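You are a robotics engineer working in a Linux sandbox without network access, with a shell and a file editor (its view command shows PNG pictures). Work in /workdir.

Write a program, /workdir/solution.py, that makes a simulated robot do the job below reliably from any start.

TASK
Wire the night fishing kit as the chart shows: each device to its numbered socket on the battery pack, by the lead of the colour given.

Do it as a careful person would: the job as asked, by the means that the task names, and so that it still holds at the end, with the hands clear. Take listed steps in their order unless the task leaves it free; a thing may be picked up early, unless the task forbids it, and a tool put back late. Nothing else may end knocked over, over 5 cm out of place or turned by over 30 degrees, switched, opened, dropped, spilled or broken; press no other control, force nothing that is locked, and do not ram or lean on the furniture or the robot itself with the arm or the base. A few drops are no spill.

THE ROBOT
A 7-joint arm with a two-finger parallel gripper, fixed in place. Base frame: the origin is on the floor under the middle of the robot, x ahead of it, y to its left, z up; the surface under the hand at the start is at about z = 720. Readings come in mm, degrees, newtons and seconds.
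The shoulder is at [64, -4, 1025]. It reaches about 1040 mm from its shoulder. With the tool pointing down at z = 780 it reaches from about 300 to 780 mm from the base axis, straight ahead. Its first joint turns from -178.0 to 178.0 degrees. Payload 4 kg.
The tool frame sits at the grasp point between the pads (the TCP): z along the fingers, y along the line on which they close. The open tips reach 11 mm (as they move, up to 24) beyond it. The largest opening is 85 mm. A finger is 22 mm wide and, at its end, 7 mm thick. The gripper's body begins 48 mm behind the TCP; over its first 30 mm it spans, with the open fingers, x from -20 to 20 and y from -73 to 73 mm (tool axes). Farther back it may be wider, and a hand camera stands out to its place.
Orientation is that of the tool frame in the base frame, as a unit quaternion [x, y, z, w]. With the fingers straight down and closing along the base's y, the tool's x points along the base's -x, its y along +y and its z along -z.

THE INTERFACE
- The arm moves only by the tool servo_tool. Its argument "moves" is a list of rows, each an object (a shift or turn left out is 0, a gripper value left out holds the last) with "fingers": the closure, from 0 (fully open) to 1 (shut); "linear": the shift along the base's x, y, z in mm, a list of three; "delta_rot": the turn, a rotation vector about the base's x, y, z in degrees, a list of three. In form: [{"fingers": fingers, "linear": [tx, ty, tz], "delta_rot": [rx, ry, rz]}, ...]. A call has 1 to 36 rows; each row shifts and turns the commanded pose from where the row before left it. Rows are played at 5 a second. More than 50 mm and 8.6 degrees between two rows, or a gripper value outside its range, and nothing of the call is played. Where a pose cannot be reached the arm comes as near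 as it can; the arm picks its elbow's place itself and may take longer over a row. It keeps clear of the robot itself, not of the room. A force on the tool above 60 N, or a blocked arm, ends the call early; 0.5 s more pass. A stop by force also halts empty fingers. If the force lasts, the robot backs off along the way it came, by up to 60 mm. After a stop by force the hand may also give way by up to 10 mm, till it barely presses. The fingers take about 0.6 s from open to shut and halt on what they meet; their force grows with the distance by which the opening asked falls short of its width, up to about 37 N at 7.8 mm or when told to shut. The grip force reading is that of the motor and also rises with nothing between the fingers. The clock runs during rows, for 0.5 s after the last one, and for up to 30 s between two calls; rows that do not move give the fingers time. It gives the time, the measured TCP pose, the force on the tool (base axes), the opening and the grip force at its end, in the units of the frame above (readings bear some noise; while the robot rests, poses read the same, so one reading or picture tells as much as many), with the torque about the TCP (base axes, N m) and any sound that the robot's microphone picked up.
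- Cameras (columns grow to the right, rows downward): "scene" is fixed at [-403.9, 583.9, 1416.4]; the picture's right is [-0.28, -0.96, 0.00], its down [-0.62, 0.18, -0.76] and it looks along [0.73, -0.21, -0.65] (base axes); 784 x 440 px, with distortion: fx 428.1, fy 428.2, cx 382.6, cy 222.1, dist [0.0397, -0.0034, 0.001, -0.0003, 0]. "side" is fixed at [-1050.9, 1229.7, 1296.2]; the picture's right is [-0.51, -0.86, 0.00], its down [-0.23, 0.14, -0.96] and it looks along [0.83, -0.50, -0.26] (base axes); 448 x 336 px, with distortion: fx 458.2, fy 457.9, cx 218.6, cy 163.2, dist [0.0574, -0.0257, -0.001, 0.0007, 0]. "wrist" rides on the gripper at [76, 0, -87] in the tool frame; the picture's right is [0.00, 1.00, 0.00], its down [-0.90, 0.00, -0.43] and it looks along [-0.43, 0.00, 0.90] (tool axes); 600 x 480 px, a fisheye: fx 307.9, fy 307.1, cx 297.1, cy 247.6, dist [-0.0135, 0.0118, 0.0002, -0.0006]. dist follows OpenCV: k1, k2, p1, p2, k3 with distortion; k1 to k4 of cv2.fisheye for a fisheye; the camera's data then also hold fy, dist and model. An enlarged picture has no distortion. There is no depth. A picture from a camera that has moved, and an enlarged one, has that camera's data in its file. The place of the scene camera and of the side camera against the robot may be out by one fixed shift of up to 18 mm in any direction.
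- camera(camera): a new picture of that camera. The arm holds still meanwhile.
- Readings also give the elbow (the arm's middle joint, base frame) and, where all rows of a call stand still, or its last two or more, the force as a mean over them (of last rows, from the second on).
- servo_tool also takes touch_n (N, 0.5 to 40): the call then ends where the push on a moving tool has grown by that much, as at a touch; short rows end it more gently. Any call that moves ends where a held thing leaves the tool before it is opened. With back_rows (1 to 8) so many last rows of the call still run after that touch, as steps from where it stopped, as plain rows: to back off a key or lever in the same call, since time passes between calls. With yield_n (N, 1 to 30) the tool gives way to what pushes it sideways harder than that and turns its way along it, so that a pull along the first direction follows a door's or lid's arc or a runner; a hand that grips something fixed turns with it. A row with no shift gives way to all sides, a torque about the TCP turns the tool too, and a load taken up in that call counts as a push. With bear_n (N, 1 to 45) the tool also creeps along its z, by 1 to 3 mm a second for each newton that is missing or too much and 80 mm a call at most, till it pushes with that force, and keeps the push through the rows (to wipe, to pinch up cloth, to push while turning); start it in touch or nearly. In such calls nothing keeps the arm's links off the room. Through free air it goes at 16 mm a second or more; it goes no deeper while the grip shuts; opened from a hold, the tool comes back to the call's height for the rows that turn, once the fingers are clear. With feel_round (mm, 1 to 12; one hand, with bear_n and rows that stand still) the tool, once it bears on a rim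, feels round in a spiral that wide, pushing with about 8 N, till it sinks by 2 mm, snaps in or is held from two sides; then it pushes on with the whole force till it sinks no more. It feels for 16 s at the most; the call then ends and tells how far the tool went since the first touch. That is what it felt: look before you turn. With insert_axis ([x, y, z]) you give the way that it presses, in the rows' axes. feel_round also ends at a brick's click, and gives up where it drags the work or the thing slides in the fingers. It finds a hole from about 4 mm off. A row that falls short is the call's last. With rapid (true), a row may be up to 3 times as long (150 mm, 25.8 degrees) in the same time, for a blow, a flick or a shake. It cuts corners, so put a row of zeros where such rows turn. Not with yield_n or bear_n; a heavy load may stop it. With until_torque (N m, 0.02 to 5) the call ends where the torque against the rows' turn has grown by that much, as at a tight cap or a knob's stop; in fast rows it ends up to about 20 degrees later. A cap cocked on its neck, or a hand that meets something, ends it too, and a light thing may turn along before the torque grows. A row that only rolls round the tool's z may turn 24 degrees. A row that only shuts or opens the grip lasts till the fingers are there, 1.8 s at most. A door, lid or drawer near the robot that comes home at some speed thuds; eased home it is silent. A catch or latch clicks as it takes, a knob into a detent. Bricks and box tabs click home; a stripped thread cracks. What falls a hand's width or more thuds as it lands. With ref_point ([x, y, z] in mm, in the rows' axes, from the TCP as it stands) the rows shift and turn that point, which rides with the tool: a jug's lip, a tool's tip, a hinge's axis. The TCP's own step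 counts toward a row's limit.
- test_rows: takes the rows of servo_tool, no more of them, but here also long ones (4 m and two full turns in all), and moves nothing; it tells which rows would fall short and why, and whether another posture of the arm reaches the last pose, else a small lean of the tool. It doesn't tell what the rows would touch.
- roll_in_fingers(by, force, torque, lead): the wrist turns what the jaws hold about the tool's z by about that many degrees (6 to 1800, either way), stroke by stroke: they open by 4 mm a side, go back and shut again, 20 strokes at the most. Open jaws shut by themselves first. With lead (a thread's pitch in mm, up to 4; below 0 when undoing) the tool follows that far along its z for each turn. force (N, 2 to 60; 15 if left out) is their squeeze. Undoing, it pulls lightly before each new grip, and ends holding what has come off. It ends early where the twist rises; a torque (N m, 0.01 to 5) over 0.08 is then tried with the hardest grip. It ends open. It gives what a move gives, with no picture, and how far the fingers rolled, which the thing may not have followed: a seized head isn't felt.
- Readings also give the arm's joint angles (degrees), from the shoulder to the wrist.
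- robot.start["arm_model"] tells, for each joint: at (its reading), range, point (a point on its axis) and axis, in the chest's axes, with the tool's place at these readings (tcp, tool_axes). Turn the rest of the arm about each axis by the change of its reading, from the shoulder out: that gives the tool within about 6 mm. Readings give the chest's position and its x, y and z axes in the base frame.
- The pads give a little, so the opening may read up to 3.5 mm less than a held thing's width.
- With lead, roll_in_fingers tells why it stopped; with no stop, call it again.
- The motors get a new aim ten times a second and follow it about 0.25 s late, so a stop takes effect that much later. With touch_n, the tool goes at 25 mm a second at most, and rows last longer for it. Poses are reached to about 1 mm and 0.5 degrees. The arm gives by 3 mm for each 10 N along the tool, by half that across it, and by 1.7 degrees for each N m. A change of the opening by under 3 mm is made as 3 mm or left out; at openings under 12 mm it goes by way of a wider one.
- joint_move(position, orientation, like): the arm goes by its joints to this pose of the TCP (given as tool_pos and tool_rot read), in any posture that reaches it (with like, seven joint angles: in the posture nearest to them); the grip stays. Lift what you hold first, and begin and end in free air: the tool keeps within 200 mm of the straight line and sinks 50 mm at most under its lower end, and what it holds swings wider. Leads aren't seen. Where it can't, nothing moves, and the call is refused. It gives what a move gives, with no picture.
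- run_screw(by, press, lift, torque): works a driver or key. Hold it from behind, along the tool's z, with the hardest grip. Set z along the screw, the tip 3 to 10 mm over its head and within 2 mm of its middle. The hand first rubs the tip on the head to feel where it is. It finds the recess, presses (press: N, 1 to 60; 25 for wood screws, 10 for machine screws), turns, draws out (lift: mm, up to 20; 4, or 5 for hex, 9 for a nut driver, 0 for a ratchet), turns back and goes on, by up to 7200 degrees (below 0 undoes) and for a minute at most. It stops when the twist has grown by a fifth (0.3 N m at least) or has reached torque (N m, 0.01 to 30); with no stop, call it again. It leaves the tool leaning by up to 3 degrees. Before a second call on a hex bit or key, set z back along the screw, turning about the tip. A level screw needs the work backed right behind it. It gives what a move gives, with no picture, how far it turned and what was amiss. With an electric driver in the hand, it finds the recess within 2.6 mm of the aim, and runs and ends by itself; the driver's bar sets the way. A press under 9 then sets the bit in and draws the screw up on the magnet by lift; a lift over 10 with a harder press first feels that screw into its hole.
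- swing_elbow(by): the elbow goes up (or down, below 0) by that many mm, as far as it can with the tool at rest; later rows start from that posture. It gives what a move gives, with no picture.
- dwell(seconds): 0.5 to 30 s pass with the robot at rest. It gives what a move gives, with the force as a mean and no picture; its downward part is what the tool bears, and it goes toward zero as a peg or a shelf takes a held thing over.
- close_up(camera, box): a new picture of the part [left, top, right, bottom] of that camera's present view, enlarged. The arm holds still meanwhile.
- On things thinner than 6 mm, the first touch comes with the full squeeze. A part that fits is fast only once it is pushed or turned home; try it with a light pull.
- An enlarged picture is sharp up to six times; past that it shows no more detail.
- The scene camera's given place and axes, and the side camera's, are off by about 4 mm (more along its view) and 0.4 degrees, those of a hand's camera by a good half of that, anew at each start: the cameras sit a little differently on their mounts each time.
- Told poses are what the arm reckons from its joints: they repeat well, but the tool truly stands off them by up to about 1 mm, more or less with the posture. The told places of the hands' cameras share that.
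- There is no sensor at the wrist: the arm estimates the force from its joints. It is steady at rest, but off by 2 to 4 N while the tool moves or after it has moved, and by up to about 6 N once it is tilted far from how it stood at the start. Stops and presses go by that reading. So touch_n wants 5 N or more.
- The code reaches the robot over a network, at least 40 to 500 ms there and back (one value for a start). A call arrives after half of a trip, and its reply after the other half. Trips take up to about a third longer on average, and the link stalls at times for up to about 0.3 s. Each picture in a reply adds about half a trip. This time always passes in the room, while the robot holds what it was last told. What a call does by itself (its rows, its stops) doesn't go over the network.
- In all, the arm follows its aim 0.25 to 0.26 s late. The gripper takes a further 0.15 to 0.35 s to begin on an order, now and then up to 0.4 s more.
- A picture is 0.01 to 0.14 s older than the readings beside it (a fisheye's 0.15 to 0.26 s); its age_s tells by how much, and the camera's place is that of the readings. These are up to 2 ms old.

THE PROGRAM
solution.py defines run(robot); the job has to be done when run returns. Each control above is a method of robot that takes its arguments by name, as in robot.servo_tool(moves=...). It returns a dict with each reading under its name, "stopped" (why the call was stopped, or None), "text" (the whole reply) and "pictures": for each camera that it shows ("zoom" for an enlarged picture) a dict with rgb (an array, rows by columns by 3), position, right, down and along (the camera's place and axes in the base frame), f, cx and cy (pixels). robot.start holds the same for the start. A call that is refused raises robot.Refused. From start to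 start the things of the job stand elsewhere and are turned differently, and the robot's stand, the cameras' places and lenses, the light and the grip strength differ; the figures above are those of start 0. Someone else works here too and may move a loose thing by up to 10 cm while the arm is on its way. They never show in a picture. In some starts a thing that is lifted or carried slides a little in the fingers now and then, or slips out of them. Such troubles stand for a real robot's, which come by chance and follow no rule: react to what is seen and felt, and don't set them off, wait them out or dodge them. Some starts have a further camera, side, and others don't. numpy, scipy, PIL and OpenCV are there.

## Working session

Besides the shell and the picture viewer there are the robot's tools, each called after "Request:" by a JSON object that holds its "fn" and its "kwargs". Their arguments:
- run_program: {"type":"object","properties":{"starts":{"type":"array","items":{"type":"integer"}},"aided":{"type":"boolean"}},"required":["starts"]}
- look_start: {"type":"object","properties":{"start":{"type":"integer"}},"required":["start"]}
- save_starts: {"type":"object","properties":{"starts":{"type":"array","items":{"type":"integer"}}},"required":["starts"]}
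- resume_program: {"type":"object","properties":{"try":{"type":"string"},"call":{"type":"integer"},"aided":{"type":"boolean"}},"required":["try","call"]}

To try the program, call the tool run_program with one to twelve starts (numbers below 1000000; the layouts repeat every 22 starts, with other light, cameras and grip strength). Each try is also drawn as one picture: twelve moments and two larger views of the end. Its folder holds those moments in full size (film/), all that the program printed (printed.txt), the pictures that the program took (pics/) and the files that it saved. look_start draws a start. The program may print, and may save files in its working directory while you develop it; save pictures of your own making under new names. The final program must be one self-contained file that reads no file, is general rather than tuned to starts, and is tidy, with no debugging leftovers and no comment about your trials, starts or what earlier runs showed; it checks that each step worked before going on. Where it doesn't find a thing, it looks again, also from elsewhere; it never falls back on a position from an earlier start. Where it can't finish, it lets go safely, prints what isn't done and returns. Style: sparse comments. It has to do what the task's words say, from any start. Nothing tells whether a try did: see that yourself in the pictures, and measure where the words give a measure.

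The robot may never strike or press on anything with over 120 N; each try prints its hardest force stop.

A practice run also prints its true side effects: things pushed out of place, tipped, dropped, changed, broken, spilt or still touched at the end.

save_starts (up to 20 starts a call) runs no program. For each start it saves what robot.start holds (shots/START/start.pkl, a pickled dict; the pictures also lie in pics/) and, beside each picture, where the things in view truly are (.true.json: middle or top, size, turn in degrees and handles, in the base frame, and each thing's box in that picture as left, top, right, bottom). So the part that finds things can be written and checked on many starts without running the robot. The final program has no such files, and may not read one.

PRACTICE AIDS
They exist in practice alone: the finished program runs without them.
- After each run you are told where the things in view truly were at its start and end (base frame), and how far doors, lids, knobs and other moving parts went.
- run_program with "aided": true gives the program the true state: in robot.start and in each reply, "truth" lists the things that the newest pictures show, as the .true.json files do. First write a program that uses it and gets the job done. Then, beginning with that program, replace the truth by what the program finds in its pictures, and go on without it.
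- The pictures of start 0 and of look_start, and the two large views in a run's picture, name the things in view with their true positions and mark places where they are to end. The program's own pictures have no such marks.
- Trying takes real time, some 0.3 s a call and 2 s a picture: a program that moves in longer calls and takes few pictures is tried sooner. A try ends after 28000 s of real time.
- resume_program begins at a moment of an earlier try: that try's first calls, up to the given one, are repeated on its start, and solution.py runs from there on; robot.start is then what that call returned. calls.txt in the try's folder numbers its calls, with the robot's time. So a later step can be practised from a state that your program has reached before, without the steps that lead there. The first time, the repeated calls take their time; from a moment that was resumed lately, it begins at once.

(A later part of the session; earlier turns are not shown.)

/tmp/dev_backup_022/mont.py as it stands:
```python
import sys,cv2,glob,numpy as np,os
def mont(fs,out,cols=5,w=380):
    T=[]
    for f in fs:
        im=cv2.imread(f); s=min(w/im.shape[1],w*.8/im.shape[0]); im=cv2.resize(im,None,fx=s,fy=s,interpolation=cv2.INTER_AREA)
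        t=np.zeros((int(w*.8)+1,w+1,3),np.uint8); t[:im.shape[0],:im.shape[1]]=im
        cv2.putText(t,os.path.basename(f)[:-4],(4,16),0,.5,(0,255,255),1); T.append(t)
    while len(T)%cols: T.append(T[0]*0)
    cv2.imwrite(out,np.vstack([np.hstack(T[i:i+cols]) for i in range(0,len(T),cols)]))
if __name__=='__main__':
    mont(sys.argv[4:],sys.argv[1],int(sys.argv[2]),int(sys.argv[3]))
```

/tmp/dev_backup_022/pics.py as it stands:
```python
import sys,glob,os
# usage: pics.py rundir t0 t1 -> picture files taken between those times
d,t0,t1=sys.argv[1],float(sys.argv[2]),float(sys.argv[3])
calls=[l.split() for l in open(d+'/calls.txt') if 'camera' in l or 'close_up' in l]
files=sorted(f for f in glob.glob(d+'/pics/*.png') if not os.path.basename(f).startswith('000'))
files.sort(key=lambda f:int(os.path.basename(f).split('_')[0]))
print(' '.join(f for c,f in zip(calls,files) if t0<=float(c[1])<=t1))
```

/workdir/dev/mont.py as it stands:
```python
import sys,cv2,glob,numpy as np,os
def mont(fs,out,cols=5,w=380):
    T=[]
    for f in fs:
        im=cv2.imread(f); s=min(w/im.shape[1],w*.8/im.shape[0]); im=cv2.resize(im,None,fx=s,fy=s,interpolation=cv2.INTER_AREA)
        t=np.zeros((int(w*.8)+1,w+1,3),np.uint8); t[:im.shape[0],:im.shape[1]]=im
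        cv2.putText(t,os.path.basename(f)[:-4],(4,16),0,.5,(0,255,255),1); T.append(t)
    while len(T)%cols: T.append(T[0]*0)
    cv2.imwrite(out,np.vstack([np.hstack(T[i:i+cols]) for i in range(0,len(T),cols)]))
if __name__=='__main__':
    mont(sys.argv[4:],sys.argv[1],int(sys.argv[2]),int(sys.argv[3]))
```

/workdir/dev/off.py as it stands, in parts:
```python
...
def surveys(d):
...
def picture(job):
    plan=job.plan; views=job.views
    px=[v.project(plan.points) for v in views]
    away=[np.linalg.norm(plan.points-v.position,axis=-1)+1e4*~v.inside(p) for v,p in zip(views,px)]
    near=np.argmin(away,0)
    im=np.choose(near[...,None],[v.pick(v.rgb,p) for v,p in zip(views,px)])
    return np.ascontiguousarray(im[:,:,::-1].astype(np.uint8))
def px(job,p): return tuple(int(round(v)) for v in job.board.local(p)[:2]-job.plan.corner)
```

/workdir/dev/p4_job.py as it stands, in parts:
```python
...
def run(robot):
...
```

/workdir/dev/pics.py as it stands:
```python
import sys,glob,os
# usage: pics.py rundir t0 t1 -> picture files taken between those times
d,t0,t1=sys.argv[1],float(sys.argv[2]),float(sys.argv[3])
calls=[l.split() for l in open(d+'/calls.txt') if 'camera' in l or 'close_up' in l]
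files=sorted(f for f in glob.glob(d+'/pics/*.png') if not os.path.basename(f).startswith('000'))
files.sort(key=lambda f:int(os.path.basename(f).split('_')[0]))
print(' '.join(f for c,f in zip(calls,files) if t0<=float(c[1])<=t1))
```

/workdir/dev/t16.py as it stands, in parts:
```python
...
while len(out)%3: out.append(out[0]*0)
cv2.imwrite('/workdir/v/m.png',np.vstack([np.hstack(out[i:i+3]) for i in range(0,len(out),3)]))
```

Request:
{"fn": "run_program", "kwargs": {"starts": [1019,1014,2003,2008,2010,2012,2014,2016,2017,2019,2021,2022]}}

```text
start 1019: the program ran to its end; ended at 909 s after 423 calls; force stops 0; side effects: none; picture: runs/023_start1019/film.png
truly, at the start (base frame, mm): blue lead middle [351.0, 167.0, 723.0]; blue plug middle [469.0, 221.0, 726.0], turned -99.0 degrees; blue plug middle [445.0, 79.0, 726.0], turned -99.0 degrees; red lead middle [309.0, -178.0, 723.0]; red plug middle [435.0, -148.0, 726.0], turned -110.0 degrees; red plug middle [385.0, -283.0, 726.0], turned -110.0 degrees; green lead middle [440.0, 482.0, 723.0]; green plug middle [569.0, 482.0, 726.0], turned -124.0 degrees; green plug middle [488.0, 363.0, 726.0], turned -124.0 degrees; white lead middle [330.0, 94.0, 724.0]; white plug middle [453.0, 134.0, 726.0], turned -106.0 degrees; white plug middle [413.0, -5.0, 726.0], turned -106.0 degrees
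truly, at the end (base frame, mm): blue lead middle [468.0, 232.0, 747.0]; blue plug middle [556.0, 360.0, 770.0], turned -90.0 degrees; blue plug middle [556.0, 102.0, 770.0], turned -90.0 degrees; red lead middle [464.0, 131.0, 743.0]; red plug middle [556.0, 248.0, 770.0], turned -90.0 degrees; red plug middle [556.0, 14.0, 770.0], turned -90.0 degrees; green lead middle [463.0, 31.0, 747.0]; green plug middle [556.0, 146.0, 770.0], turned -90.0 degrees; green plug middle [556.0, -85.0, 770.0], turned -91.0 degrees; white lead middle [468.0, -68.0, 744.0]; white plug middle [556.0, 58.0, 769.0], turned -90.0 degrees; white plug middle [556.0, -195.0, 770.0], turned -90.0 degrees; scrap tray middle [680.0, 540.0, 732.0], turned -90.0 degrees; rusty gear middle [370.0, 670.0, 729.0], turned -90.0 degrees; brass gear middle [680.0, 670.0, 729.0], turned -90.0 degrees
All four leads are plugged in as the chart shows.
t 908.9 {'red': 1, 'green': 2, 'blue': 1, 'white': 0}

start 1014: the program ran to its end; ended at 658 s after 331 calls; force stops 0; side effects: none; picture: runs/023_start1014/film.png
truly, at the start (base frame, mm): blue lead middle [357.0, 395.0, 723.0]; blue plug middle [371.0, 523.0, 726.0], turned -40.0 degrees; blue plug middle [484.0, 428.0, 726.0], turned -43.0 degrees; red lead middle [511.0, 111.0, 723.0]; red plug middle [490.0, 238.0, 726.0], turned -24.0 degrees; red plug middle [621.0, 178.0, 726.0], turned -24.0 degrees; green lead middle [138.0, 614.0, 723.0]; green plug middle [109.0, 739.0, 726.0], turned -21.0 degrees; green plug middle [243.0, 688.0, 726.0], turned -21.0 degrees; white lead middle [433.0, 350.0, 724.0]; white plug middle [464.0, 476.0, 726.0], turned -48.0 degrees; white plug middle [560.0, 368.0, 726.0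], turned -48.0 degrees
truly, at the end (base frame, mm): blue lead middle [309.0, 569.0, 743.0]; blue plug middle [279.0, 718.0, 770.0], turned -45.0 degrees; blue plug middle [462.0, 536.0, 770.0], turned -45.0 degrees; red lead middle [376.0, 491.0, 745.0]; red plug middle [359.0, 639.0, 770.0], turned -45.0 degrees; red plug middle [524.0, 474.0, 770.0], turned -45.0 degrees; green lead middle [447.0, 419.0, 747.0]; green plug middle [431.0, 567.0, 770.0], turned -45.0 degrees; green plug middle [594.0, 404.0, 770.0], turned -45.0 degrees; white lead middle [521.0, 354.0, 745.0]; white plug middle [493.0, 505.0, 770.0], turned -45.0 degrees; white plug middle [672.0, 326.0, 770.0], turned -45.0 degrees; scrap tray middle [240.0, 933.0, 732.0], turned -45.0 degrees; brass gear middle [148.0, 1025.0, 729.0], turned -45.0 degrees; rusty gear middle [-71.0, 806.0, 729.0], turned -45.0 degrees
All four leads are plugged in as the chart shows.
t 657.6 {'red': 0, 'green': 1, 'blue': 0, 'white': 0}

start 2003: the program ran to its end; ended at 636 s after 335 calls; force stops 0; side effects: none; picture: runs/023_start2003/film.png
truly, at the start (base frame, mm): blue lead middle [427.0, 299.0, 723.0]; blue plug middle [522.0, 387.0, 726.0], turned -81.0 degrees; blue plug middle [544.0, 245.0, 726.0], turned -81.0 degrees; red lead middle [340.0, -94.0, 723.0]; red plug middle [452.0, -29.0, 726.0], turned -94.0 degrees; red plug middle [442.0, -173.0, 726.0], turned -94.0 degrees; green lead middle [371.0, 416.0, 724.0]; green plug middle [496.0, 446.0, 726.0], turned -111.0 degrees; green plug middle [445.0, 310.0, 727.0], turned -112.0 degrees; white lead middle [433.0, 116.0, 723.0]; white plug middle [552.0, 165.0, 726.0], turned -102.0 degrees; white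 plug middle [523.0, 24.0, 726.0], turned -102.0 degrees
truly, at the end (base frame, mm): blue lead middle [518.0, 334.0, 744.0]; blue plug middle [606.0, 460.0, 770.0], turned -89.0 degrees; blue plug middle [606.0, 203.0, 770.0], turned -93.0 degrees; red lead middle [513.0, 231.0, 745.0]; red plug middle [606.0, 348.0, 770.0], turned -90.0 degrees; red plug middle [606.0, 114.0, 769.0], turned -90.0 degrees; green lead middle [510.0, 138.0, 756.0]; green plug middle [605.0, 15.0, 769.0], turned -90.0 degrees; green plug middle [606.0, 246.0, 770.0], turned 90.0 degrees; white lead middle [518.0, 32.0, 745.0]; white plug middle [606.0, 158.0, 770.0], turned -90.0 degrees; white plug middle [606.0, -95.0, 770.0], turned -90.0 degrees; scrap tray middle [730.0, 640.0, 732.0], turned -90.0 degrees; rusty gear middle [420.0, 770.0, 729.0], turned -90.0 degrees; brass gear middle [730.0, 770.0, 729.0], turned -90.0 degrees; wiring chart middle [899.0, 196.0, 853.0], turned -91.0 degrees
All four leads are plugged in as the chart shows.
t 636.0 {'red': 0, 'green': 1, 'blue': 0, 'white': 0}

start 2008: the program ran to its end; ended at 634 s after 343 calls; force stops 0; side effects: none; picture: runs/023_start2008/film.png
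truly, at the start (base frame, mm): blue lead middle [137.0, 424.0, 723.0]; blue plug middle [154.0, 552.0, 726.0], turned -41.0 degrees; blue plug middle [262.0, 457.0, 726.0], turned -41.0 degrees; red lead middle [315.0, 271.0, 724.0]; red plug middle [375.0, 390.0, 726.0], turned -59.0 degrees; red plug middle [440.0, 261.0, 726.0], turned -58.0 degrees; green lead middle [6.0, 611.0, 723.0]; green plug middle [26.0, 739.0, 726.0], turned -43.0 degrees; green plug middle [132.0, 641.0, 726.0], turned -43.0 degrees; white lead middle [314.0, 269.0, 723.0]; white plug middle [272.0, 386.0, 726.0], turned -20.0 degrees; white plug middle [417.0, 355.0, 726.0], turned -16.0 degrees
truly, at the end (base frame, mm): blue lead middle [168.0, 566.0, 749.0]; blue plug middle [138.0, 718.0, 771.0], turned -45.0 degrees; blue plug middle [321.0, 536.0, 770.0], turned -45.0 degrees; red lead middle [235.0, 490.0, 746.0]; red plug middle [218.0, 639.0, 770.0], turned -45.0 degrees; red plug middle [383.0, 474.0, 770.0], turned -45.0 degrees; green lead middle [305.0, 419.0, 749.0]; green plug middle [290.0, 567.0, 770.0], turned -45.0 degrees; green plug middle [453.0, 404.0, 770.0], turned -45.0 degrees; white lead middle [379.0, 353.0, 746.0]; white plug middle [352.0, 505.0, 770.0], turned -45.0 degrees; white plug middle [531.0, 326.0, 770.0], turned -45.0 degrees; scrap tray middle [99.0, 933.0, 732.0], turned -45.0 degrees; rusty gear middle [-212.0, 806.0, 729.0], turned -45.0 degrees; brass gear middle [7.0, 1025.0, 729.0], turned -45.0 degrees
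All four leads are plugged in as the chart shows.
t 634.1 {'red': 0, 'green': 0, 'blue': 2, 'white': 0}

start 2010: the program ran to its end; ended at 790 s after 346 calls; force stops 0; side effects: none; picture: runs/023_start2010/film.png
truly, at the start (base frame, mm): blue lead middle [379.0, 137.0, 724.0]; blue plug middle [508.0, 130.0, 726.0], turned -127.0 degrees; blue plug middle [421.0, 15.0, 726.0], turned -127.0 degrees; red lead middle [391.0, -216.0, 723.0]; red plug middle [497.0, -142.0, 726.0], turned -89.0 degrees; red plug middle [499.0, -286.0, 726.0], turned -89.0 degrees; green lead middle [361.0, 340.0, 723.0]; green plug middle [490.0, 340.0, 726.0], turned -124.0 degrees; green plug middle [411.0, 220.0, 726.0], turned -124.0 degrees; white lead middle [338.0, 1.0, 723.0]; white plug middle [432.0, 90.0, 726.0], turned -81.0 degrees; white plug middle [456.0, -52.0, 726.0], turned -81.0 degrees
truly, at the end (base frame, mm): blue lead middle [471.0, 231.0, 743.0]; blue plug middle [556.0, 360.0, 770.0], turned -90.0 degrees; blue plug middle [556.0, 102.0, 770.0], turned -90.0 degrees; red lead middle [468.0, 126.0, 744.0]; red plug middle [555.0, 247.0, 771.0], turned -88.0 degrees; red plug middle [556.0, 14.0, 770.0], turned -90.0 degrees; green lead middle [462.0, 30.0, 747.0]; green plug middle [555.0, 145.0, 771.0], turned -89.0 degrees; green plug middle [555.0, -85.0, 770.0], turned -91.0 degrees; white lead middle [466.0, -69.0, 751.0]; white plug middle [555.0, 58.0, 771.0], turned -89.0 degrees; white plug middle [556.0, -195.0, 770.0], turned -90.0 degrees
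All four leads are plugged in as the chart shows.
t 790.0 {'red': 0, 'green': 0, 'blue': 0, 'white': 1}

start 2012: the program ran to its end; ended at 579 s after 313 calls; force stops 0; side effects: none; picture: runs/023_start2012/film.png
truly, at the start (base frame, mm): blue lead middle [213.0, 390.0, 724.0]; blue plug middle [222.0, 518.0, 726.0], turned -38.0 degrees; blue plug middle [336.0, 430.0, 726.0], turned -38.0 degrees; red lead middle [497.0, 175.0, 723.0]; red plug middle [455.0, 297.0, 726.0], turned -15.0 degrees; red plug middle [594.0, 260.0, 726.0], turned -15.0 degrees; green lead middle [-24.0, 627.0, 723.0]; green plug middle [21.0, 749.0, 726.0], turned -54.0 degrees; green plug middle [105.0, 632.0, 726.0], turned -54.0 degrees; white lead middle [293.0, 388.0, 723.0]; white plug middle [332.0, 511.0, 726.0], turned -52.0 degrees; white plug middle [421.0, 398.0, 726.0], turned -52.0 degrees
truly, at the end (base frame, mm): blue lead middle [203.0, 601.0, 748.0]; blue plug middle [174.0, 753.0, 770.0], turned -45.0 degrees; blue plug middle [356.0, 571.0, 770.0], turned -45.0 degrees; red lead middle [270.0, 526.0, 747.0]; red plug middle [253.0, 674.0, 770.0], turned -45.0 degrees; red plug middle [418.0, 509.0, 770.0], turned -45.0 degrees; green lead middle [340.0, 454.0, 749.0]; green plug middle [325.0, 602.0, 771.0], turned -45.0 degrees; green plug middle [488.0, 439.0, 770.0], turned -45.0 degrees; white lead middle [415.0, 389.0, 746.0]; white plug middle [387.0, 540.0, 770.0], turned -45.0 degrees; white plug middle [566.0, 361.0, 770.0], turned -45.0 degrees; scrap tray middle [134.0, 969.0, 732.0], turned -45.0 degrees; rusty gear middle [-177.0, 841.0, 729.0], turned -45.0 degrees; brass gear middle [42.0, 1061.0, 729.0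], turned -45.0 degrees
All four leads are plugged in as the chart shows.
t 579.5 {'red': 0, 'green': 0, 'blue': 0, 'white': 0}

start 2014: the program ran to its end; ended at 674 s after 317 calls; force stops 0; side effects: none; picture: runs/023_start2014/film.png
truly, at the start (base frame, mm): blue lead middle [182.0, 485.0, 724.0]; blue plug middle [202.0, 612.0, 726.0], turned -43.0 degrees; blue plug middle [307.0, 514.0, 726.0], turned -43.0 degrees; red lead middle [377.0, 296.0, 723.0]; red plug middle [419.0, 418.0, 726.0], turned -53.0 degrees; red plug middle [506.0, 303.0, 726.0], turned -53.0 degrees; green lead middle [-10.0, 558.0, 723.0]; green plug middle [19.0, 684.0, 726.0], turned -47.0 degrees; green plug middle [117.0, 579.0, 726.0], turned -47.0 degrees; white lead middle [273.0, 434.0, 723.0]; white plug middle [272.0, 563.0, 726.0], turned -34.0 degrees; white plug middle [392.0, 484.0, 726.0], turned -34.0 degrees
truly, at the end (base frame, mm): blue lead middle [206.0, 601.0, 743.0]; blue plug middle [174.0, 753.0, 770.0], turned -44.0 degrees; blue plug middle [356.0, 571.0, 770.0], turned -45.0 degrees; red lead middle [274.0, 529.0, 742.0]; red plug middle [253.0, 674.0, 770.0], turned -44.0 degrees; red plug middle [418.0, 509.0, 770.0], turned -45.0 degrees; green lead middle [341.0, 454.0, 749.0]; green plug middle [325.0, 602.0, 771.0], turned -45.0 degrees; green plug middle [488.0, 439.0, 770.0], turned -45.0 degrees; white lead middle [414.0, 387.0, 748.0]; white plug middle [387.0, 540.0, 770.0], turned -45.0 degrees; white plug middle [566.0, 361.0, 770.0], turned -45.0 degrees; scrap tray middle [134.0, 969.0, 732.0], turned -45.0 degrees; rusty gear middle [-177.0, 841.0, 729.0], turned -45.0 degrees; brass gear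 middle [42.0, 1061.0, 729.0], turned -45.0 degrees; wiring chart middle [577.0, 754.0, 853.0], turned -45.0 degrees
All four leads are plugged in as the chart shows.
t 673.9 {'red': 0, 'green': 0, 'blue': 0, 'white': 0}

start 2016: the program ran to its end; ended at 668 s after 323 calls; force stops 0; side effects: none; picture: runs/023_start2016/film.png
truly, at the start (base frame, mm): blue lead middle [346.0, 207.0, 723.0]; blue plug middle [459.0, 270.0, 726.0], turned -95.0 degrees; blue plug middle [446.0, 126.0, 726.0], turned -95.0 degrees; red lead middle [379.0, -197.0, 723.0]; red plug middle [486.0, -125.0, 726.0], turned -90.0 degrees; red plug middle [486.0, -269.0, 726.0], turned -90.0 degrees; green lead middle [436.0, 529.0, 723.0]; green plug middle [558.0, 572.0, 726.0], turned -105.0 degrees; green plug middle [522.0, 433.0, 726.0], turned -105.0 degrees; white lead middle [395.0, 47.0, 723.0]; white plug middle [514.0, 97.0, 726.0], turned -101.0 degrees; white plug middle [486.0, -44.0, 726.0], turned -101.0 degrees
truly, at the end (base frame, mm): blue lead middle [469.0, 282.0, 746.0]; blue plug middle [556.0, 410.0, 770.0], turned -90.0 degrees; blue plug middle [556.0, 152.0, 770.0], turned -90.0 degrees; red lead middle [463.0, 181.0, 746.0]; red plug middle [556.0, 298.0, 770.0], turned -90.0 degrees; red plug middle [556.0, 64.0, 770.0], turned -90.0 degrees; green lead middle [462.0, 80.0, 748.0]; green plug middle [556.0, 196.0, 770.0], turned -90.0 degrees; green plug middle [556.0, -35.0, 770.0], turned -90.0 degrees; white lead middle [468.0, -19.0, 746.0]; white plug middle [555.0, 108.0, 770.0], turned -90.0 degrees; white plug middle [556.0, -145.0, 770.0], turned -90.0 degrees; scrap tray middle [680.0, 590.0, 732.0],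 turned -90.0 degrees; rusty gear middle [370.0, 720.0, 729.0], turned -90.0 degrees; brass gear middle [680.0, 720.0, 729.0], turned -90.0 degrees
All four leads are plugged in as the chart shows.
t 668.3 {'red': 0, 'green': 0, 'blue': 0, 'white': 0}

start 2017: the program ran to its end; ended at 648 s after 334 calls; force stops 0; side effects: none; picture: runs/023_start2017/film.png
truly, at the start (base frame, mm): blue lead middle [115.0, 453.0, 723.0]; blue plug middle [165.0, 572.0, 726.0], turned -57.0 degrees; blue plug middle [244.0, 451.0, 726.0], turned -57.0 degrees; red lead middle [332.0, 187.0, 723.0]; red plug middle [333.0, 322.0, 727.0], turned -31.0 degrees; red plug middle [458.0, 225.0, 726.0], turned -40.0 degrees; green lead middle [-27.0, 581.0, 723.0]; green plug middle [-4.0, 708.0, 726.0], turned -45.0 degrees; green plug middle [99.0, 607.0, 726.0], turned -45.0 degrees; white lead middle [283.0, 343.0, 723.0]; white plug middle [370.0, 437.0, 726.0], turned -77.0 degrees; white plug middle [404.0, 297.0, 726.0], turned -75.0 degrees
truly, at the end (base frame, mm): blue lead middle [168.0, 566.0, 746.0]; blue plug middle [138.0, 718.0, 770.0], turned -45.0 degrees; blue plug middle [321.0, 536.0, 770.0], turned -45.0 degrees; red lead middle [234.0, 491.0, 747.0]; red plug middle [217.0, 639.0, 770.0], turned -45.0 degrees; red plug middle [383.0, 474.0, 770.0], turned -46.0 degrees; green lead middle [306.0, 420.0, 745.0]; green plug middle [290.0, 567.0, 770.0], turned -45.0 degrees; green plug middle [453.0, 404.0, 770.0], turned -45.0 degrees; white lead middle [382.0, 350.0, 743.0]; white plug middle [352.0, 504.0, 770.0], turned -42.0 degrees; white plug middle [531.0, 326.0, 770.0], turned -45.0 degrees
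All four leads are plugged in as the chart shows.
t 647.5 {'red': 1, 'green': 0, 'blue': 0, 'white': 0}

start 2019: the program ran to its end; ended at 672 s after 336 calls; force stops 0; side effects: none; picture: runs/023_start2019/film.png
truly, at the start (base frame, mm): blue lead middle [314.0, 358.0, 723.0]; blue plug middle [289.0, 484.0, 726.0], turned -23.0 degrees; blue plug middle [422.0, 428.0, 726.0], turned -23.0 degrees; red lead middle [507.0, 155.0, 723.0]; red plug middle [482.0, 282.0, 726.0], turned -23.0 degrees; red plug middle [615.0, 227.0, 726.0], turned -23.0 degrees; green lead middle [99.0, 585.0, 723.0]; green plug middle [189.0, 678.0, 726.0], turned -78.0 degrees; green plug middle [219.0, 537.0, 726.0], turned -78.0 degrees; white lead middle [384.0, 298.0, 724.0]; white plug middle [342.0, 420.0, 726.0], turned -14.0 degrees; white plug middle [481.0, 383.0, 726.0], turned -15.0 degrees
truly, at the end (base frame, mm): blue lead middle [241.0, 561.0, 748.0]; blue plug middle [209.0, 717.0, 770.0], turned -43.0 degrees; blue plug middle [391.0, 536.0, 770.0], turned -45.0 degrees; red lead middle [306.0, 492.0, 744.0]; red plug middle [288.0, 639.0, 770.0], turned -45.0 degrees; red plug middle [454.0, 474.0, 770.0], turned -45.0 degrees; green lead middle [376.0, 420.0, 747.0]; green plug middle [360.0, 567.0, 770.0], turned -45.0 degrees; green plug middle [524.0, 404.0, 770.0], turned -45.0 degrees; white lead middle [450.0, 354.0, 745.0]; white plug middle [423.0, 504.0, 770.0], turned -44.0 degrees; white plug middle [601.0, 326.0, 770.0], turned -45.0 degrees; scrap tray middle [170.0, 933.0, 732.0], turned -45.0 degrees; rusty gear middle [-142.0, 806.0, 729.0], turned -45.0 degrees; brass gear middle [78.0, 1025.0, 729.0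], turned -45.0 degrees
All four leads are plugged in as the chart shows.
t 672.1 {'red': 0, 'green': 1, 'blue': 0, 'white': 0}

start 2021: the program ran to its end; ended at 1499 s after 707 calls; force stops 0; side effects: none; picture: runs/023_start2021/film.png
truly, at the start (base frame, mm): blue lead middle [371.0, 149.0, 724.0]; blue plug middle [427.0, 263.0, 727.0], turned -63.0 degrees; blue plug middle [503.0, 137.0, 726.0], turned -63.0 degrees; red lead middle [405.0, -264.0, 723.0]; red plug middle [518.0, -204.0, 726.0], turned -96.0 degrees; red plug middle [504.0, -347.0, 726.0], turned -96.0 degrees; green lead middle [398.0, 276.0, 723.0]; green plug middle [512.0, 336.0, 726.0], turned -96.0 degrees; green plug middle [497.0, 193.0, 726.0], turned -96.0 degrees; white lead middle [338.0, -15.0, 723.0]; white plug middle [438.0, 60.0, 726.0], turned -86.0 degrees; white plug middle [451.0, -65.0, 726.0], turned -83.0 degrees; rusty gear middle [370.0, 670.0, 729.0], turned -90.0 degrees
truly, at the end (base frame, mm): blue lead middle [476.0, 228.0, 758.0]; blue plug middle [556.0, 102.0, 770.0], turned 6.0 degrees; blue plug middle [556.0, 360.0, 770.0], turned -35.0 degrees; red lead middle [463.0, 131.0, 745.0]; red plug middle [555.0, 248.0, 770.0], turned -89.0 degrees; red plug middle [556.0, 14.0, 770.0], turned -90.0 degrees; green lead middle [466.0, 38.0, 750.0]; green plug middle [556.0, 146.0, 769.0], turned -90.0 degrees; green plug middle [556.0, -85.0, 770.0], turned -91.0 degrees; white lead middle [469.0, -60.0, 743.0]; white plug middle [556.0, 58.0, 770.0], turned -90.0 degrees; white plug middle [555.0, -194.0, 770.0], turned -93.0 degrees; scrap tray middle [680.0, 540.0, 732.0], turned -90.0 degrees; rusty gear middle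 [370.0, 670.0, 729.0], turned -90.0 degrees; brass gear middle [680.0, 670.0, 729.0], turned -90.0 degrees; wiring chart middle [854.0, 115.0, 853.0], turned -90.0 degrees
All four leads are plugged in as the chart shows.
t 1498.6 {'red': 0, 'green': 0, 'blue': 18, 'white': 2}

start 2022: the program ran to its end; ended at 726 s after 314 calls; force stops 0; side effects: none; picture: runs/023_start2022/film.png
truly, at the start (base frame, mm): blue lead middle [414.0, 73.0, 723.0]; blue plug middle [520.0, 145.0, 726.0], turned -90.0 degrees; blue plug middle [521.0, 1.0, 726.0], turned -90.0 degrees; red lead middle [409.0, -136.0, 724.0]; red plug middle [513.0, -59.0, 726.0], turned -87.0 degrees; red plug middle [519.0, -202.0, 726.0], turned -87.0 degrees; green lead middle [386.0, 361.0, 723.0]; green plug middle [487.0, 442.0, 726.0], turned -85.0 degrees; green plug middle [499.0, 298.0, 726.0], turned -85.0 degrees; white lead middle [391.0, -36.0, 724.0]; white plug middle [497.0, 37.0, 726.0], turned -89.0 degrees; white plug middle [498.0, -107.0, 726.0], turned -89.0 degrees
truly, at the end (base frame, mm): blue lead middle [466.0, 226.0, 751.0]; blue plug middle [555.0, 359.0, 770.0], turned -87.0 degrees; blue plug middle [556.0, 102.0, 770.0], turned -90.0 degrees; red lead middle [462.0, 131.0, 749.0]; red plug middle [555.0, 248.0, 770.0], turned -90.0 degrees; red plug middle [556.0, 14.0, 771.0], turned -90.0 degrees; green lead middle [463.0, 32.0, 746.0]; green plug middle [555.0, 146.0, 771.0], turned -89.0 degrees; green plug middle [556.0, -85.0, 770.0], turned -90.0 degrees; white lead middle [469.0, -68.0, 745.0]; white plug middle [556.0, 58.0, 770.0], turned -90.0 degrees; white plug middle [556.0, -195.0, 770.0], turned -90.0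 degrees; wiring chart middle [848.0, 43.0, 853.0], turned -91.0 degrees
All four leads are plugged in as the chart shows.
t 726.1 {'red': 0, 'green': 0, 'blue': 0, 'white': 0}
```

```bash
cd /workdir; grep -E "SURVEY|MOVE|TROUBLE|UNTANGLE|STOPPED|MISSED|BACK|CLOSE|LOOSE|CAUGHT 0.[1-9]" runs/023_start2021/log.txt | cut -c1-210
```

```text
SURVEY t 51.4 {'g': '--', 'b': '--', 'w': '--', 'r': '--'} ['g(-254,-56,-6,q1.00)', 'g(-110,-72,-9,q0.96)', 'b(-55,-66,26,q1.00)', 'b(-181,-143,27,q1.00)', 'w(147,-118,6,q0.99)', 'w(22,-131,4,q0.96)', 'r(286,-5
MOVE blue [-54.5 -65.9 726.5] -> [-20.   -0.  770.8]
SURVEY t 119.7 {'g': '--', 'b': 'X-', 'w': '--', 'r': '--'} ['g(-254,-57,-6,q1.00)', 'g(-112,-72,-4,q0.97)', 'b(-182,-143,25,q1.00)', 'w(147,-118,7,q0.98)', 'w(23,-132,4,q0.96)', 'r(286,-52,-7,q1.00)', 'r(430,-
MOVE white [  22.6 -131.6  726.5] -> [ 24.   -0.  770.8]
SURVEY t 181.2 {'g': '--', 'b': 'X-', 'w': 'X-', 'r': '--'} ['g(-254,-57,-6,q1.00)', 'g(-112,-72,-4,q0.95)', 'b(-182,-142,23,q0.99)', 'w(146,-117,-1,q1.00)', 'r(286,-52,-6,q1.00)', 'r(429,-67,-8,q0.94)']
MOVE green [-111.7  -72.4  726.5] -> [167.2  -0.  770.5]
SURVEY t 259.9 {'g': '-X', 'b': 'X-', 'w': 'X-', 'r': '--'} ['g(-150,-148,69,q0.98)', 'b(-95,-152,33,q0.80)', 'w(147,-117,-2,q1.00)', 'r(286,-52,-7,q1.00)', 'r(431,-66,-8,q0.91)']
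MOVE red [286.3 -52.1 726.5] -> [-165.9   -0.   771.2]
SURVEY t 358.5 {'g': '-X', 'b': 'X-', 'w': 'X-', 'r': '-X'} ['g(-149,-148,73,q1.00)', 'b(-94,-145,28,q0.73)', 'w(145,-113,-28,q0.98)', 'r(136,-201,-81,q0.94)']
MOVE red [ 136.4 -201.1  726.5] -> [ 68.   -0.  770.8]
SURVEY t 443.5 {'g': '-X', 'b': 'X-', 'w': 'X-', 'r': 'XX'} ['g(-147,-148,78,q1.00)', 'b(-93,-141,28,q0.71)', 'w(147,-110,-32,q0.78)']
MOVE green [-146.7 -147.9  726.5] -> [-63.9  -0.  770.9]
SURVEY t 518.8 {'g': 'XX', 'b': 'X-', 'w': 'X-', 'r': 'XX'} ['b(-70,-136,95,q0.91)', 'w(148,-109,-30,q0.98)']
MOVE white [ 148.  -108.8  726.5] -> [277.5  -0.  770.3]
TROUBLE <run_path>.HemmedIn: the plug is hemmed in ['connect', 'inspect']
SURVEY t 532.5 {'g': 'XX', 'b': 'X-', 'w': 'X-', 'r': 'XX'} ['b(-70,-136,91,q0.77)', 'w(151,-110,-36,q0.79)']
UNTANGLE blue [ -70.1 -136.4  726.5] grip [  39.9 -197.6  744.6] -10.08 -> [  70.6 -171.9  744.6] 10
SURVEY t 570.5 {'g': 'XX', 'b': 'X-', 'w': 'X-', 'r': 'XX'} ['b(-70,-136,98,q0.73)', 'w(172,-75,-29,q0.98)']
UNTANGLE white [171.8 -75.1 726.5] grip [ 153.3 -108.3  744.6] -27.19 -> [ 187.3 -202.3  744.6] 10
SURVEY t 613.3 {'g': 'XX', 'b': 'X-', 'w': 'X-', 'r': 'XX'} ['b(-68,-136,98,q0.65)', 'w(215,-162,-43,q0.98)']
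MOVE white [ 214.7 -162.4  726.5] -> [277.5  -0.  770.3]
SURVEY t 678.1 {'g': 'XX', 'b': 'X-', 'w': 'XX', 'r': 'XX'} ['b(-68,-137,99,q0.59)']
UNTANGLE blue [ -67.7 -137.   726.5] grip [   0.8 -176.5  744.6] 40.1 -> [ 121.9 -246.8  744.6] 10
TROUBLE <run_path>.Trouble: the fingers missed the cable ['untangle']
SURVEY t 711.0 {'g': 'XX', 'b': 'X-', 'w': 'XX', 'r': 'XX'} ['b(-72,-132,86,q0.66)']
UNTANGLE blue [ -72.2 -131.6  726.5] grip [  66.1 -191.8  744.6] -22.88 -> [107.4 -79.2 744.6] 60.0
SURVEY t 757.7 {'g': 'XX', 'b': 'X-', 'w': 'XX', 'r': 'XX'} ['b(-45,-145,103,q0.96)']
UNTANGLE blue [ -44.9 -145.4  726.5] grip [  67.8 -165.9  744.6] 77.05 -> [ 113.7 -204.6  744.6] 10
TROUBLE <run_path>.Trouble: the fingers missed the cable ['untangle']
SURVEY t 793.2 {'g': 'XX', 'b': 'X-', 'w': 'XX', 'r': 'XX'} ['b(-45,-146,103,q0.96)']
UNTANGLE blue [ -45.  -145.7  726.5] grip [  57.7 -165.1  744.6] 74.67 -> [ 108.9 -226.5  744.6] 10
TROUBLE <run_path>.Trouble: the fingers missed the cable ['untangle']
SURVEY t 829.2 {'g': 'XX', 'b': 'X-', 'w': 'XX', 'r': 'XX'} ['b(-44,-145,102,q0.78)']
UNTANGLE blue [ -44.2 -144.9  726.5] grip [  72.3 -165.4  744.6] 77.62 -> [ 128.6 -186.1  744.6] 10
SURVEY t 871.7 {'g': 'XX', 'b': '--', 'w': 'XX', 'r': 'XX'} ['b(41,-58,10,q0.83)', 'b(83,-108,-28,q0.78)']
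UNTANGLE blue [ 41.3 -58.5 726.5] grip [  92.3 -150.7  744.6] 38.42 -> [ 248.  -241.   744.6] 10
  CLOSE LOOK blue [False, False]
SURVEY t 926.9 {'g': 'XX', 'b': '--', 'w': 'XX', 'r': 'XX'} ['b(88,-108,-2,q0.80)']
UNTANGLE blue None grip [  64.2 -239.7  744.6] -13.97 -> [-104.8 -177.8  744.6] 10
  CLOSE LOOK blue [False, False]
SURVEY t 981.6 {'g': 'XX', 'b': '--', 'w': 'XX', 'r': 'XX'} ['b(-29,-104,-11,q0.83)']
TROUBLE <run_path>.Trouble: the blue lead cannot be followed ['untangle', 'plan_pull', 'run_from']
  CLOSE LOOK blue [False, False]
SURVEY t 1002.0 {'g': 'XX', 'b': '--', 'w': 'XX', 'r': 'XX'} ['b(-30,-103,-11,q1.00)']
UNTANGLE blue [ -30.2 -103.5  726.5] grip [ -42.9 -160.   744.6] -16.91 -> [-212.2 -221.2  744.6] 10
  CLOSE LOOK blue [False, False]
SURVEY t 1055.8 {'g': 'XX', 'b': '--', 'w': 'XX', 'r': 'XX'} ['b(-199,-178,-2,q0.97)']
MOVE blue [-199.2 -177.5  726.5] -> [-20.   -0.  770.8]
TROUBLE <run_path>.HemmedIn: the plug is hemmed in ['connect', 'inspect']
  CLOSE LOOK blue [False, False]
SURVEY t 1078.5 {'g': 'XX', 'b': '--', 'w': 'XX', 'r': 'XX'} ['b(-199,-178,-2,q0.92)']
UNTANGLE blue [-199.2 -177.5  726.5] grip [-201.1 -215.5  744.6] -4.5 -> [-281.1 -215.3  744.6] 10
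  CLOSE LOOK blue [False, False]
SURVEY t 1129.0 {'g': 'XX', 'b': '--', 'w': 'XX', 'r': 'XX'} ['b(-278,-180,7,q0.97)']
MOVE blue [-277.9 -180.2  726.5] -> [-277.5   -0.   771.5]
TROUBLE <run_path>.HemmedIn: the plug is hemmed in ['connect', 'inspect']
  CLOSE LOOK blue [False, False]
SURVEY t 1151.1 {'g': 'XX', 'b': '--', 'w': 'XX', 'r': 'XX'} ['b(-278,-180,9,q0.96)']
TROUBLE <run_path>.Trouble: the blue lead cannot be followed ['untangle', 'plan_pull', 'run_from']
  CLOSE LOOK blue [False, False]
SURVEY t 1171.7 {'g': 'XX', 'b': '--', 'w': 'XX', 'r': 'XX'} ['b(-279,-180,9,q0.94)']
MOVE blue [-278.6 -180.   726.5] -> [-277.5   -0.   771.5]
TROUBLE <run_path>.HemmedIn: the plug is hemmed in ['connect', 'inspect']
  CLOSE LOOK blue [False, False]
SURVEY t 1193.3 {'g': 'XX', 'b': '--', 'w': 'XX', 'r': 'XX'} ['b(-279,-180,9,q0.97)']
UNTANGLE blue [-278.9 -180.2  726.5] grip [-273.7 -217.8  744.6] 6.92 -> [-194.9 -231.9  744.6] 10
  CLOSE LOOK blue [False, False]
SURVEY t 1241.0 {'g': 'XX', 'b': '--', 'w': 'XX', 'r': 'XX'} ['b(-198,-195,-1,q0.96)']
MOVE blue [-198.2 -195.3  726.5] -> [-20.   -0.  770.8]
  CLOSE LOOK blue [True, False]
SURVEY t 1321.6 {'g': 'XX', 'b': 'X-', 'w': 'XX', 'r': 'XX'} []
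TROUBLE <run_path>.Trouble: the blue lead cannot be got hold of ['untangle', 'plan_pull']
  CLOSE LOOK blue [True, False]
SURVEY t 1339.8 {'g': 'XX', 'b': 'X-', 'w': 'XX', 'r': 'XX'} []
UNTANGLE blue None grip [ -58.3 -284.2  744.6] -9.0 -> [   3.6 -115.2  744.6] 60.0
SURVEY t 1387.9 {'g': 'XX', 'b': 'X-', 'w': 'XX', 'r': 'XX'} ['b(-42,-234,162,q1.00)']
MOVE blue [ -42.3 -234.4  726.5] -> [-277.5   -0.   771.5]
SURVEY t 1475.8 {'g': 'XX', 'b': 'XX', 'w': 'XX', 'r': 'XX'} []
```

```bash
cd /workdir; for d in runs/023_start*; do [ $d = runs/023_start2021 ] && continue; echo "== $d"; grep -E "TROUBLE|MISSED|UNTANGLE|LOOSE|READ|STOPPED|refused|BACK|CLOSE" $d/log.txt | cut -c1-170; done
```

```text
== runs/023_start1014
  BACK OUT
UNTANGLE green [-281.6  -60.3  726.5] grip [-243.5 -139.6  744.6] 24.11 -> [-312.3 -237.9  744.6] 10
== runs/023_start1019
TROUBLE <run_path>.Trouble: the plug has shifted in the fingers ['connect', 'pick', 'check_hold']
  BACK OUT
UNTANGLE blue [  -5.  -120.   726.5] grip [ -79.2 -167.1  744.6] -63.89 -> [-229.5 -221.9  744.6] 10
TROUBLE <run_path>.HemmedIn: the plug is hemmed in ['connect', 'inspect']
  CLOSE LOOK blue [False, True]
UNTANGLE green [-280.5  -81.8  726.5] grip [-301.1 -113.7  744.6] -29.81 -> [-328.4 -188.9  744.6] 10
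== runs/023_start2003
UNTANGLE green [-183.6 -113.3  726.5] grip [-180.6 -151.2  744.6] 6.0 -> [-272.4 -228.4  744.6] 10
  BACK OUT
== runs/023_start2008
TROUBLE <run_path>.HemmedIn: the plug is hemmed in ['connect', 'inspect']
UNTANGLE blue [-147.2 -118.   726.5] grip [-122.5 -159.1  744.6] 26.81 -> [-156.5 -231.6  744.6] 10
== runs/023_start2010
UNTANGLE white [   4.5 -131.3  726.5] grip [  78.9 -178.1  744.6] 61.13 -> [ 229.3 -232.7  744.6] 10
== runs/023_start2012
  BACK OUT
== runs/023_start2014
  BACK OUT
  BACK OUT
  BACK OUT
== runs/023_start2016
  BACK OUT
== runs/023_start2017
UNTANGLE red [ 175.2 -109.7  726.5] grip [ 176.  -157.7  744.6] -5.17 -> [ 303.  -216.7  744.6] 10
== runs/023_start2019
  BACK OUT
  BACK OUT
UNTANGLE green [-125.8 -147.3  726.5] grip [ -41.9 -169.4  744.6] 70.36 -> [  84.8 -228.9  744.6] 10
== runs/023_start2022
```

```bash
cd /workdir/dev; cat > t19.py <<'EOF'
from off import *
out=[]
d=sys.argv[1]; ts=[float(x) for x in sys.argv[2].split(',')]
for t,job in surveys(d):
    if not any(abs(t-x)<2 for x in ts): continue
    im=picture(job)
    for p in job.loose:
        for q in p.run[::3]: cv2.circle(im,px(job,q),0,(0,0,0),-1)
    im=np.ascontiguousarray(im[60:,250:1000]); cv2.putText(im,f'{d} {t}',(4,14),0,.5,(0,255,255),1); out.append(im)
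if len(out)%2: out.append(out[0]*0)
cv2.imwrite('/workdir/v/m.png',np.vstack([np.hstack(out[i:i+2]) for i in range(0,len(out),2)]))
EOF
python3 t19.py 023_start2021 51.4,181.2,259.9,443.5,518.8,678.1,757.7,829.2,871.7,926.9
```

```text
(no output)
```

View /workdir/v/m.png

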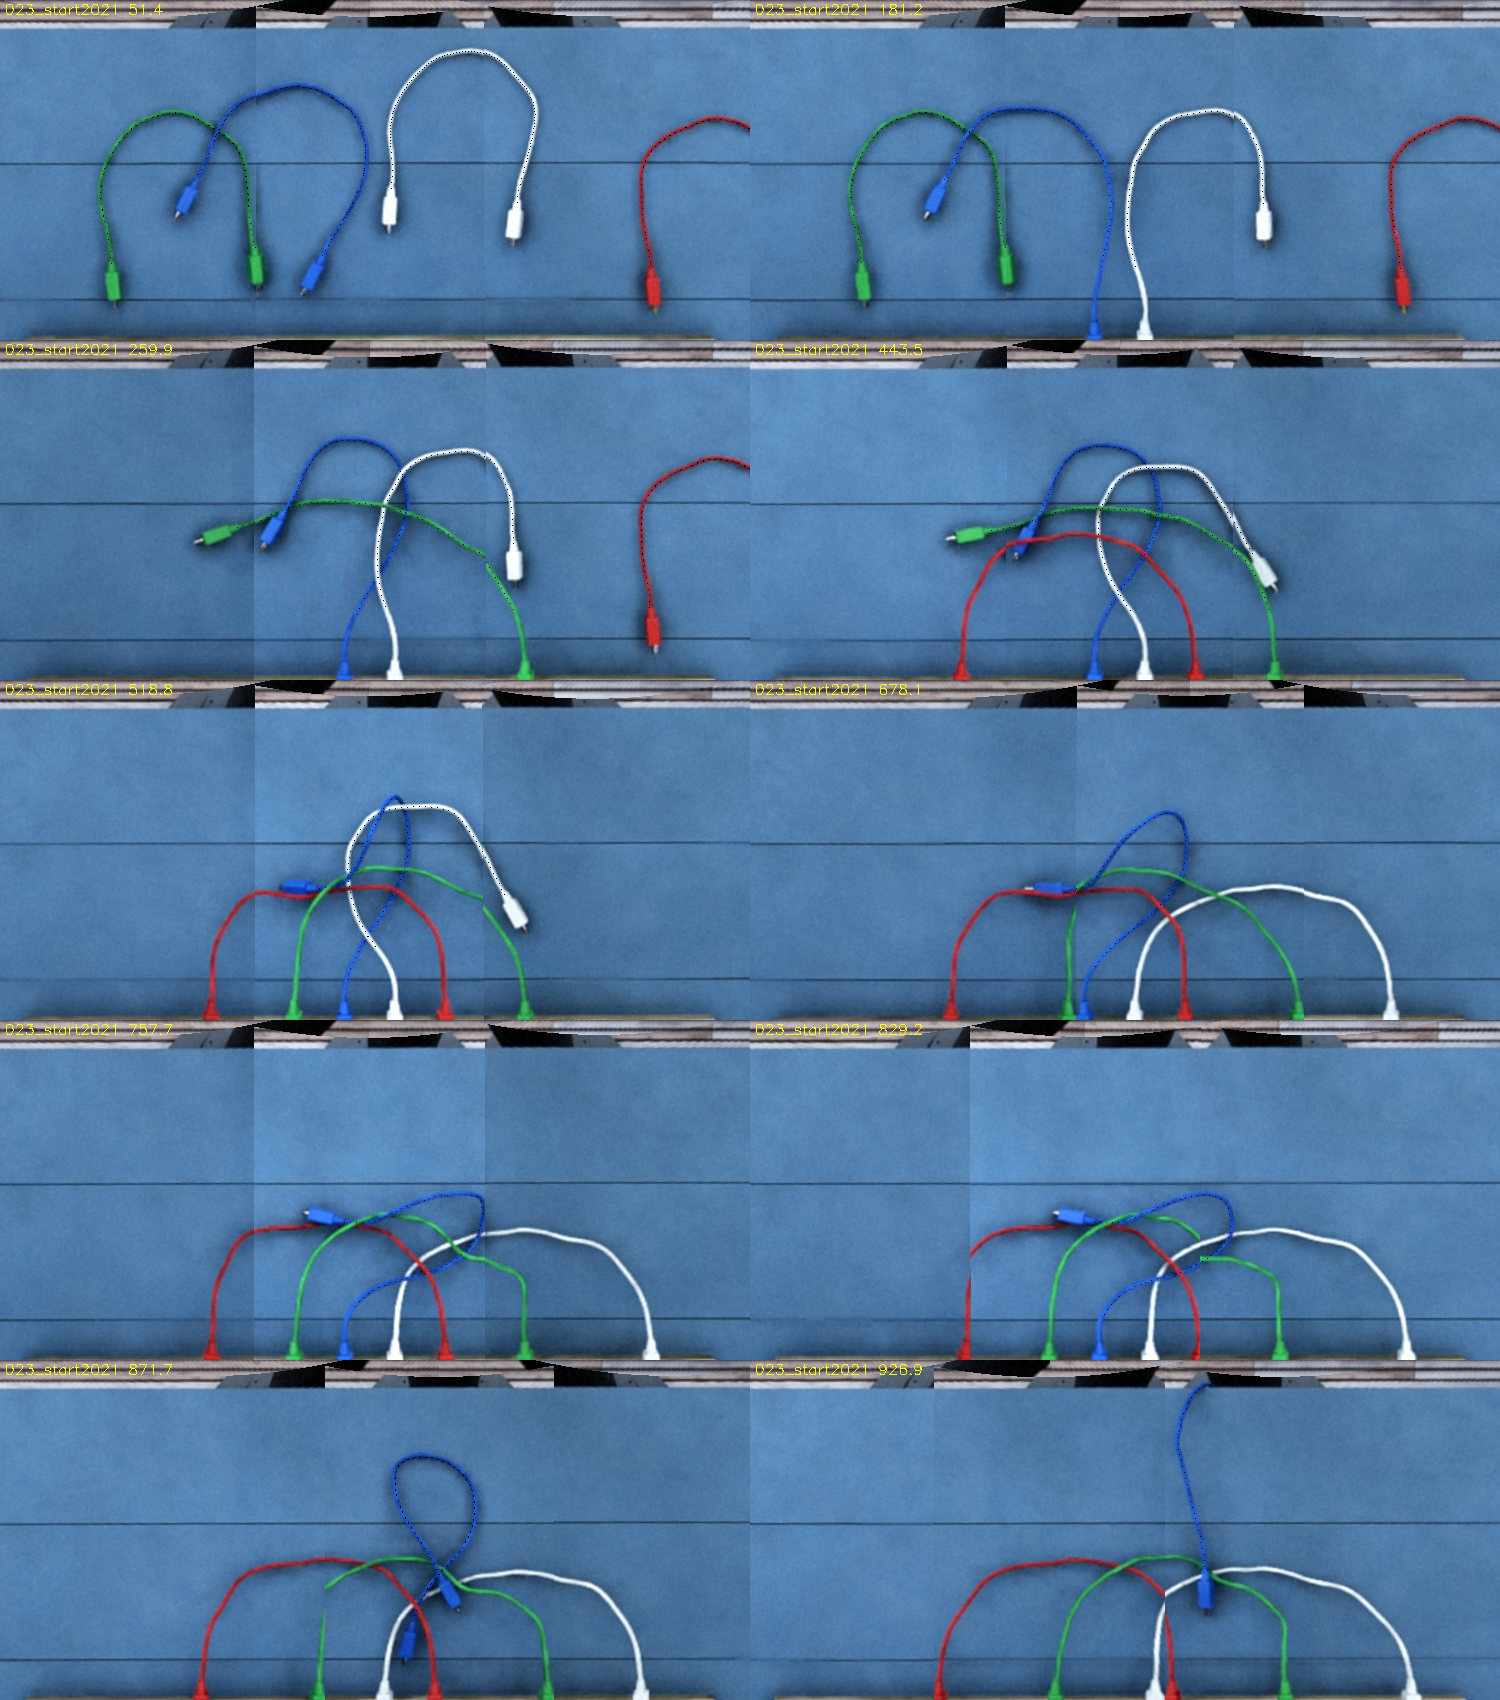

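```bash
cd /workdir/dev; python3 t19.py 023_start2021 981.6,1055.8,1129.0,1193.3,1241.0,1321.6,1387.9,1475.8; cd ..; python3 dev/mont.py v/m2.png 4 380 $(python3 dev/pics.py runs/023_start2021 1056 1066) $(python3 dev/pics.py runs/023_start2021 1130 1140) $(python3 dev/pics.py runs/023_start2021 1172 1182) runs/023_start2021/film/*08* runs/023_start2021/film/*09* runs/023_start2021/film/*10*; ls runs/023_start2021/film
```

```text
00_0s.png
01_46s.png
02_100s.png
03_143s.png
04_231s.png
05_339s.png
06_527s.png
07_729s.png
08_899s.png
09_1059s.png
10_1305s.png
11_1499s.png
```

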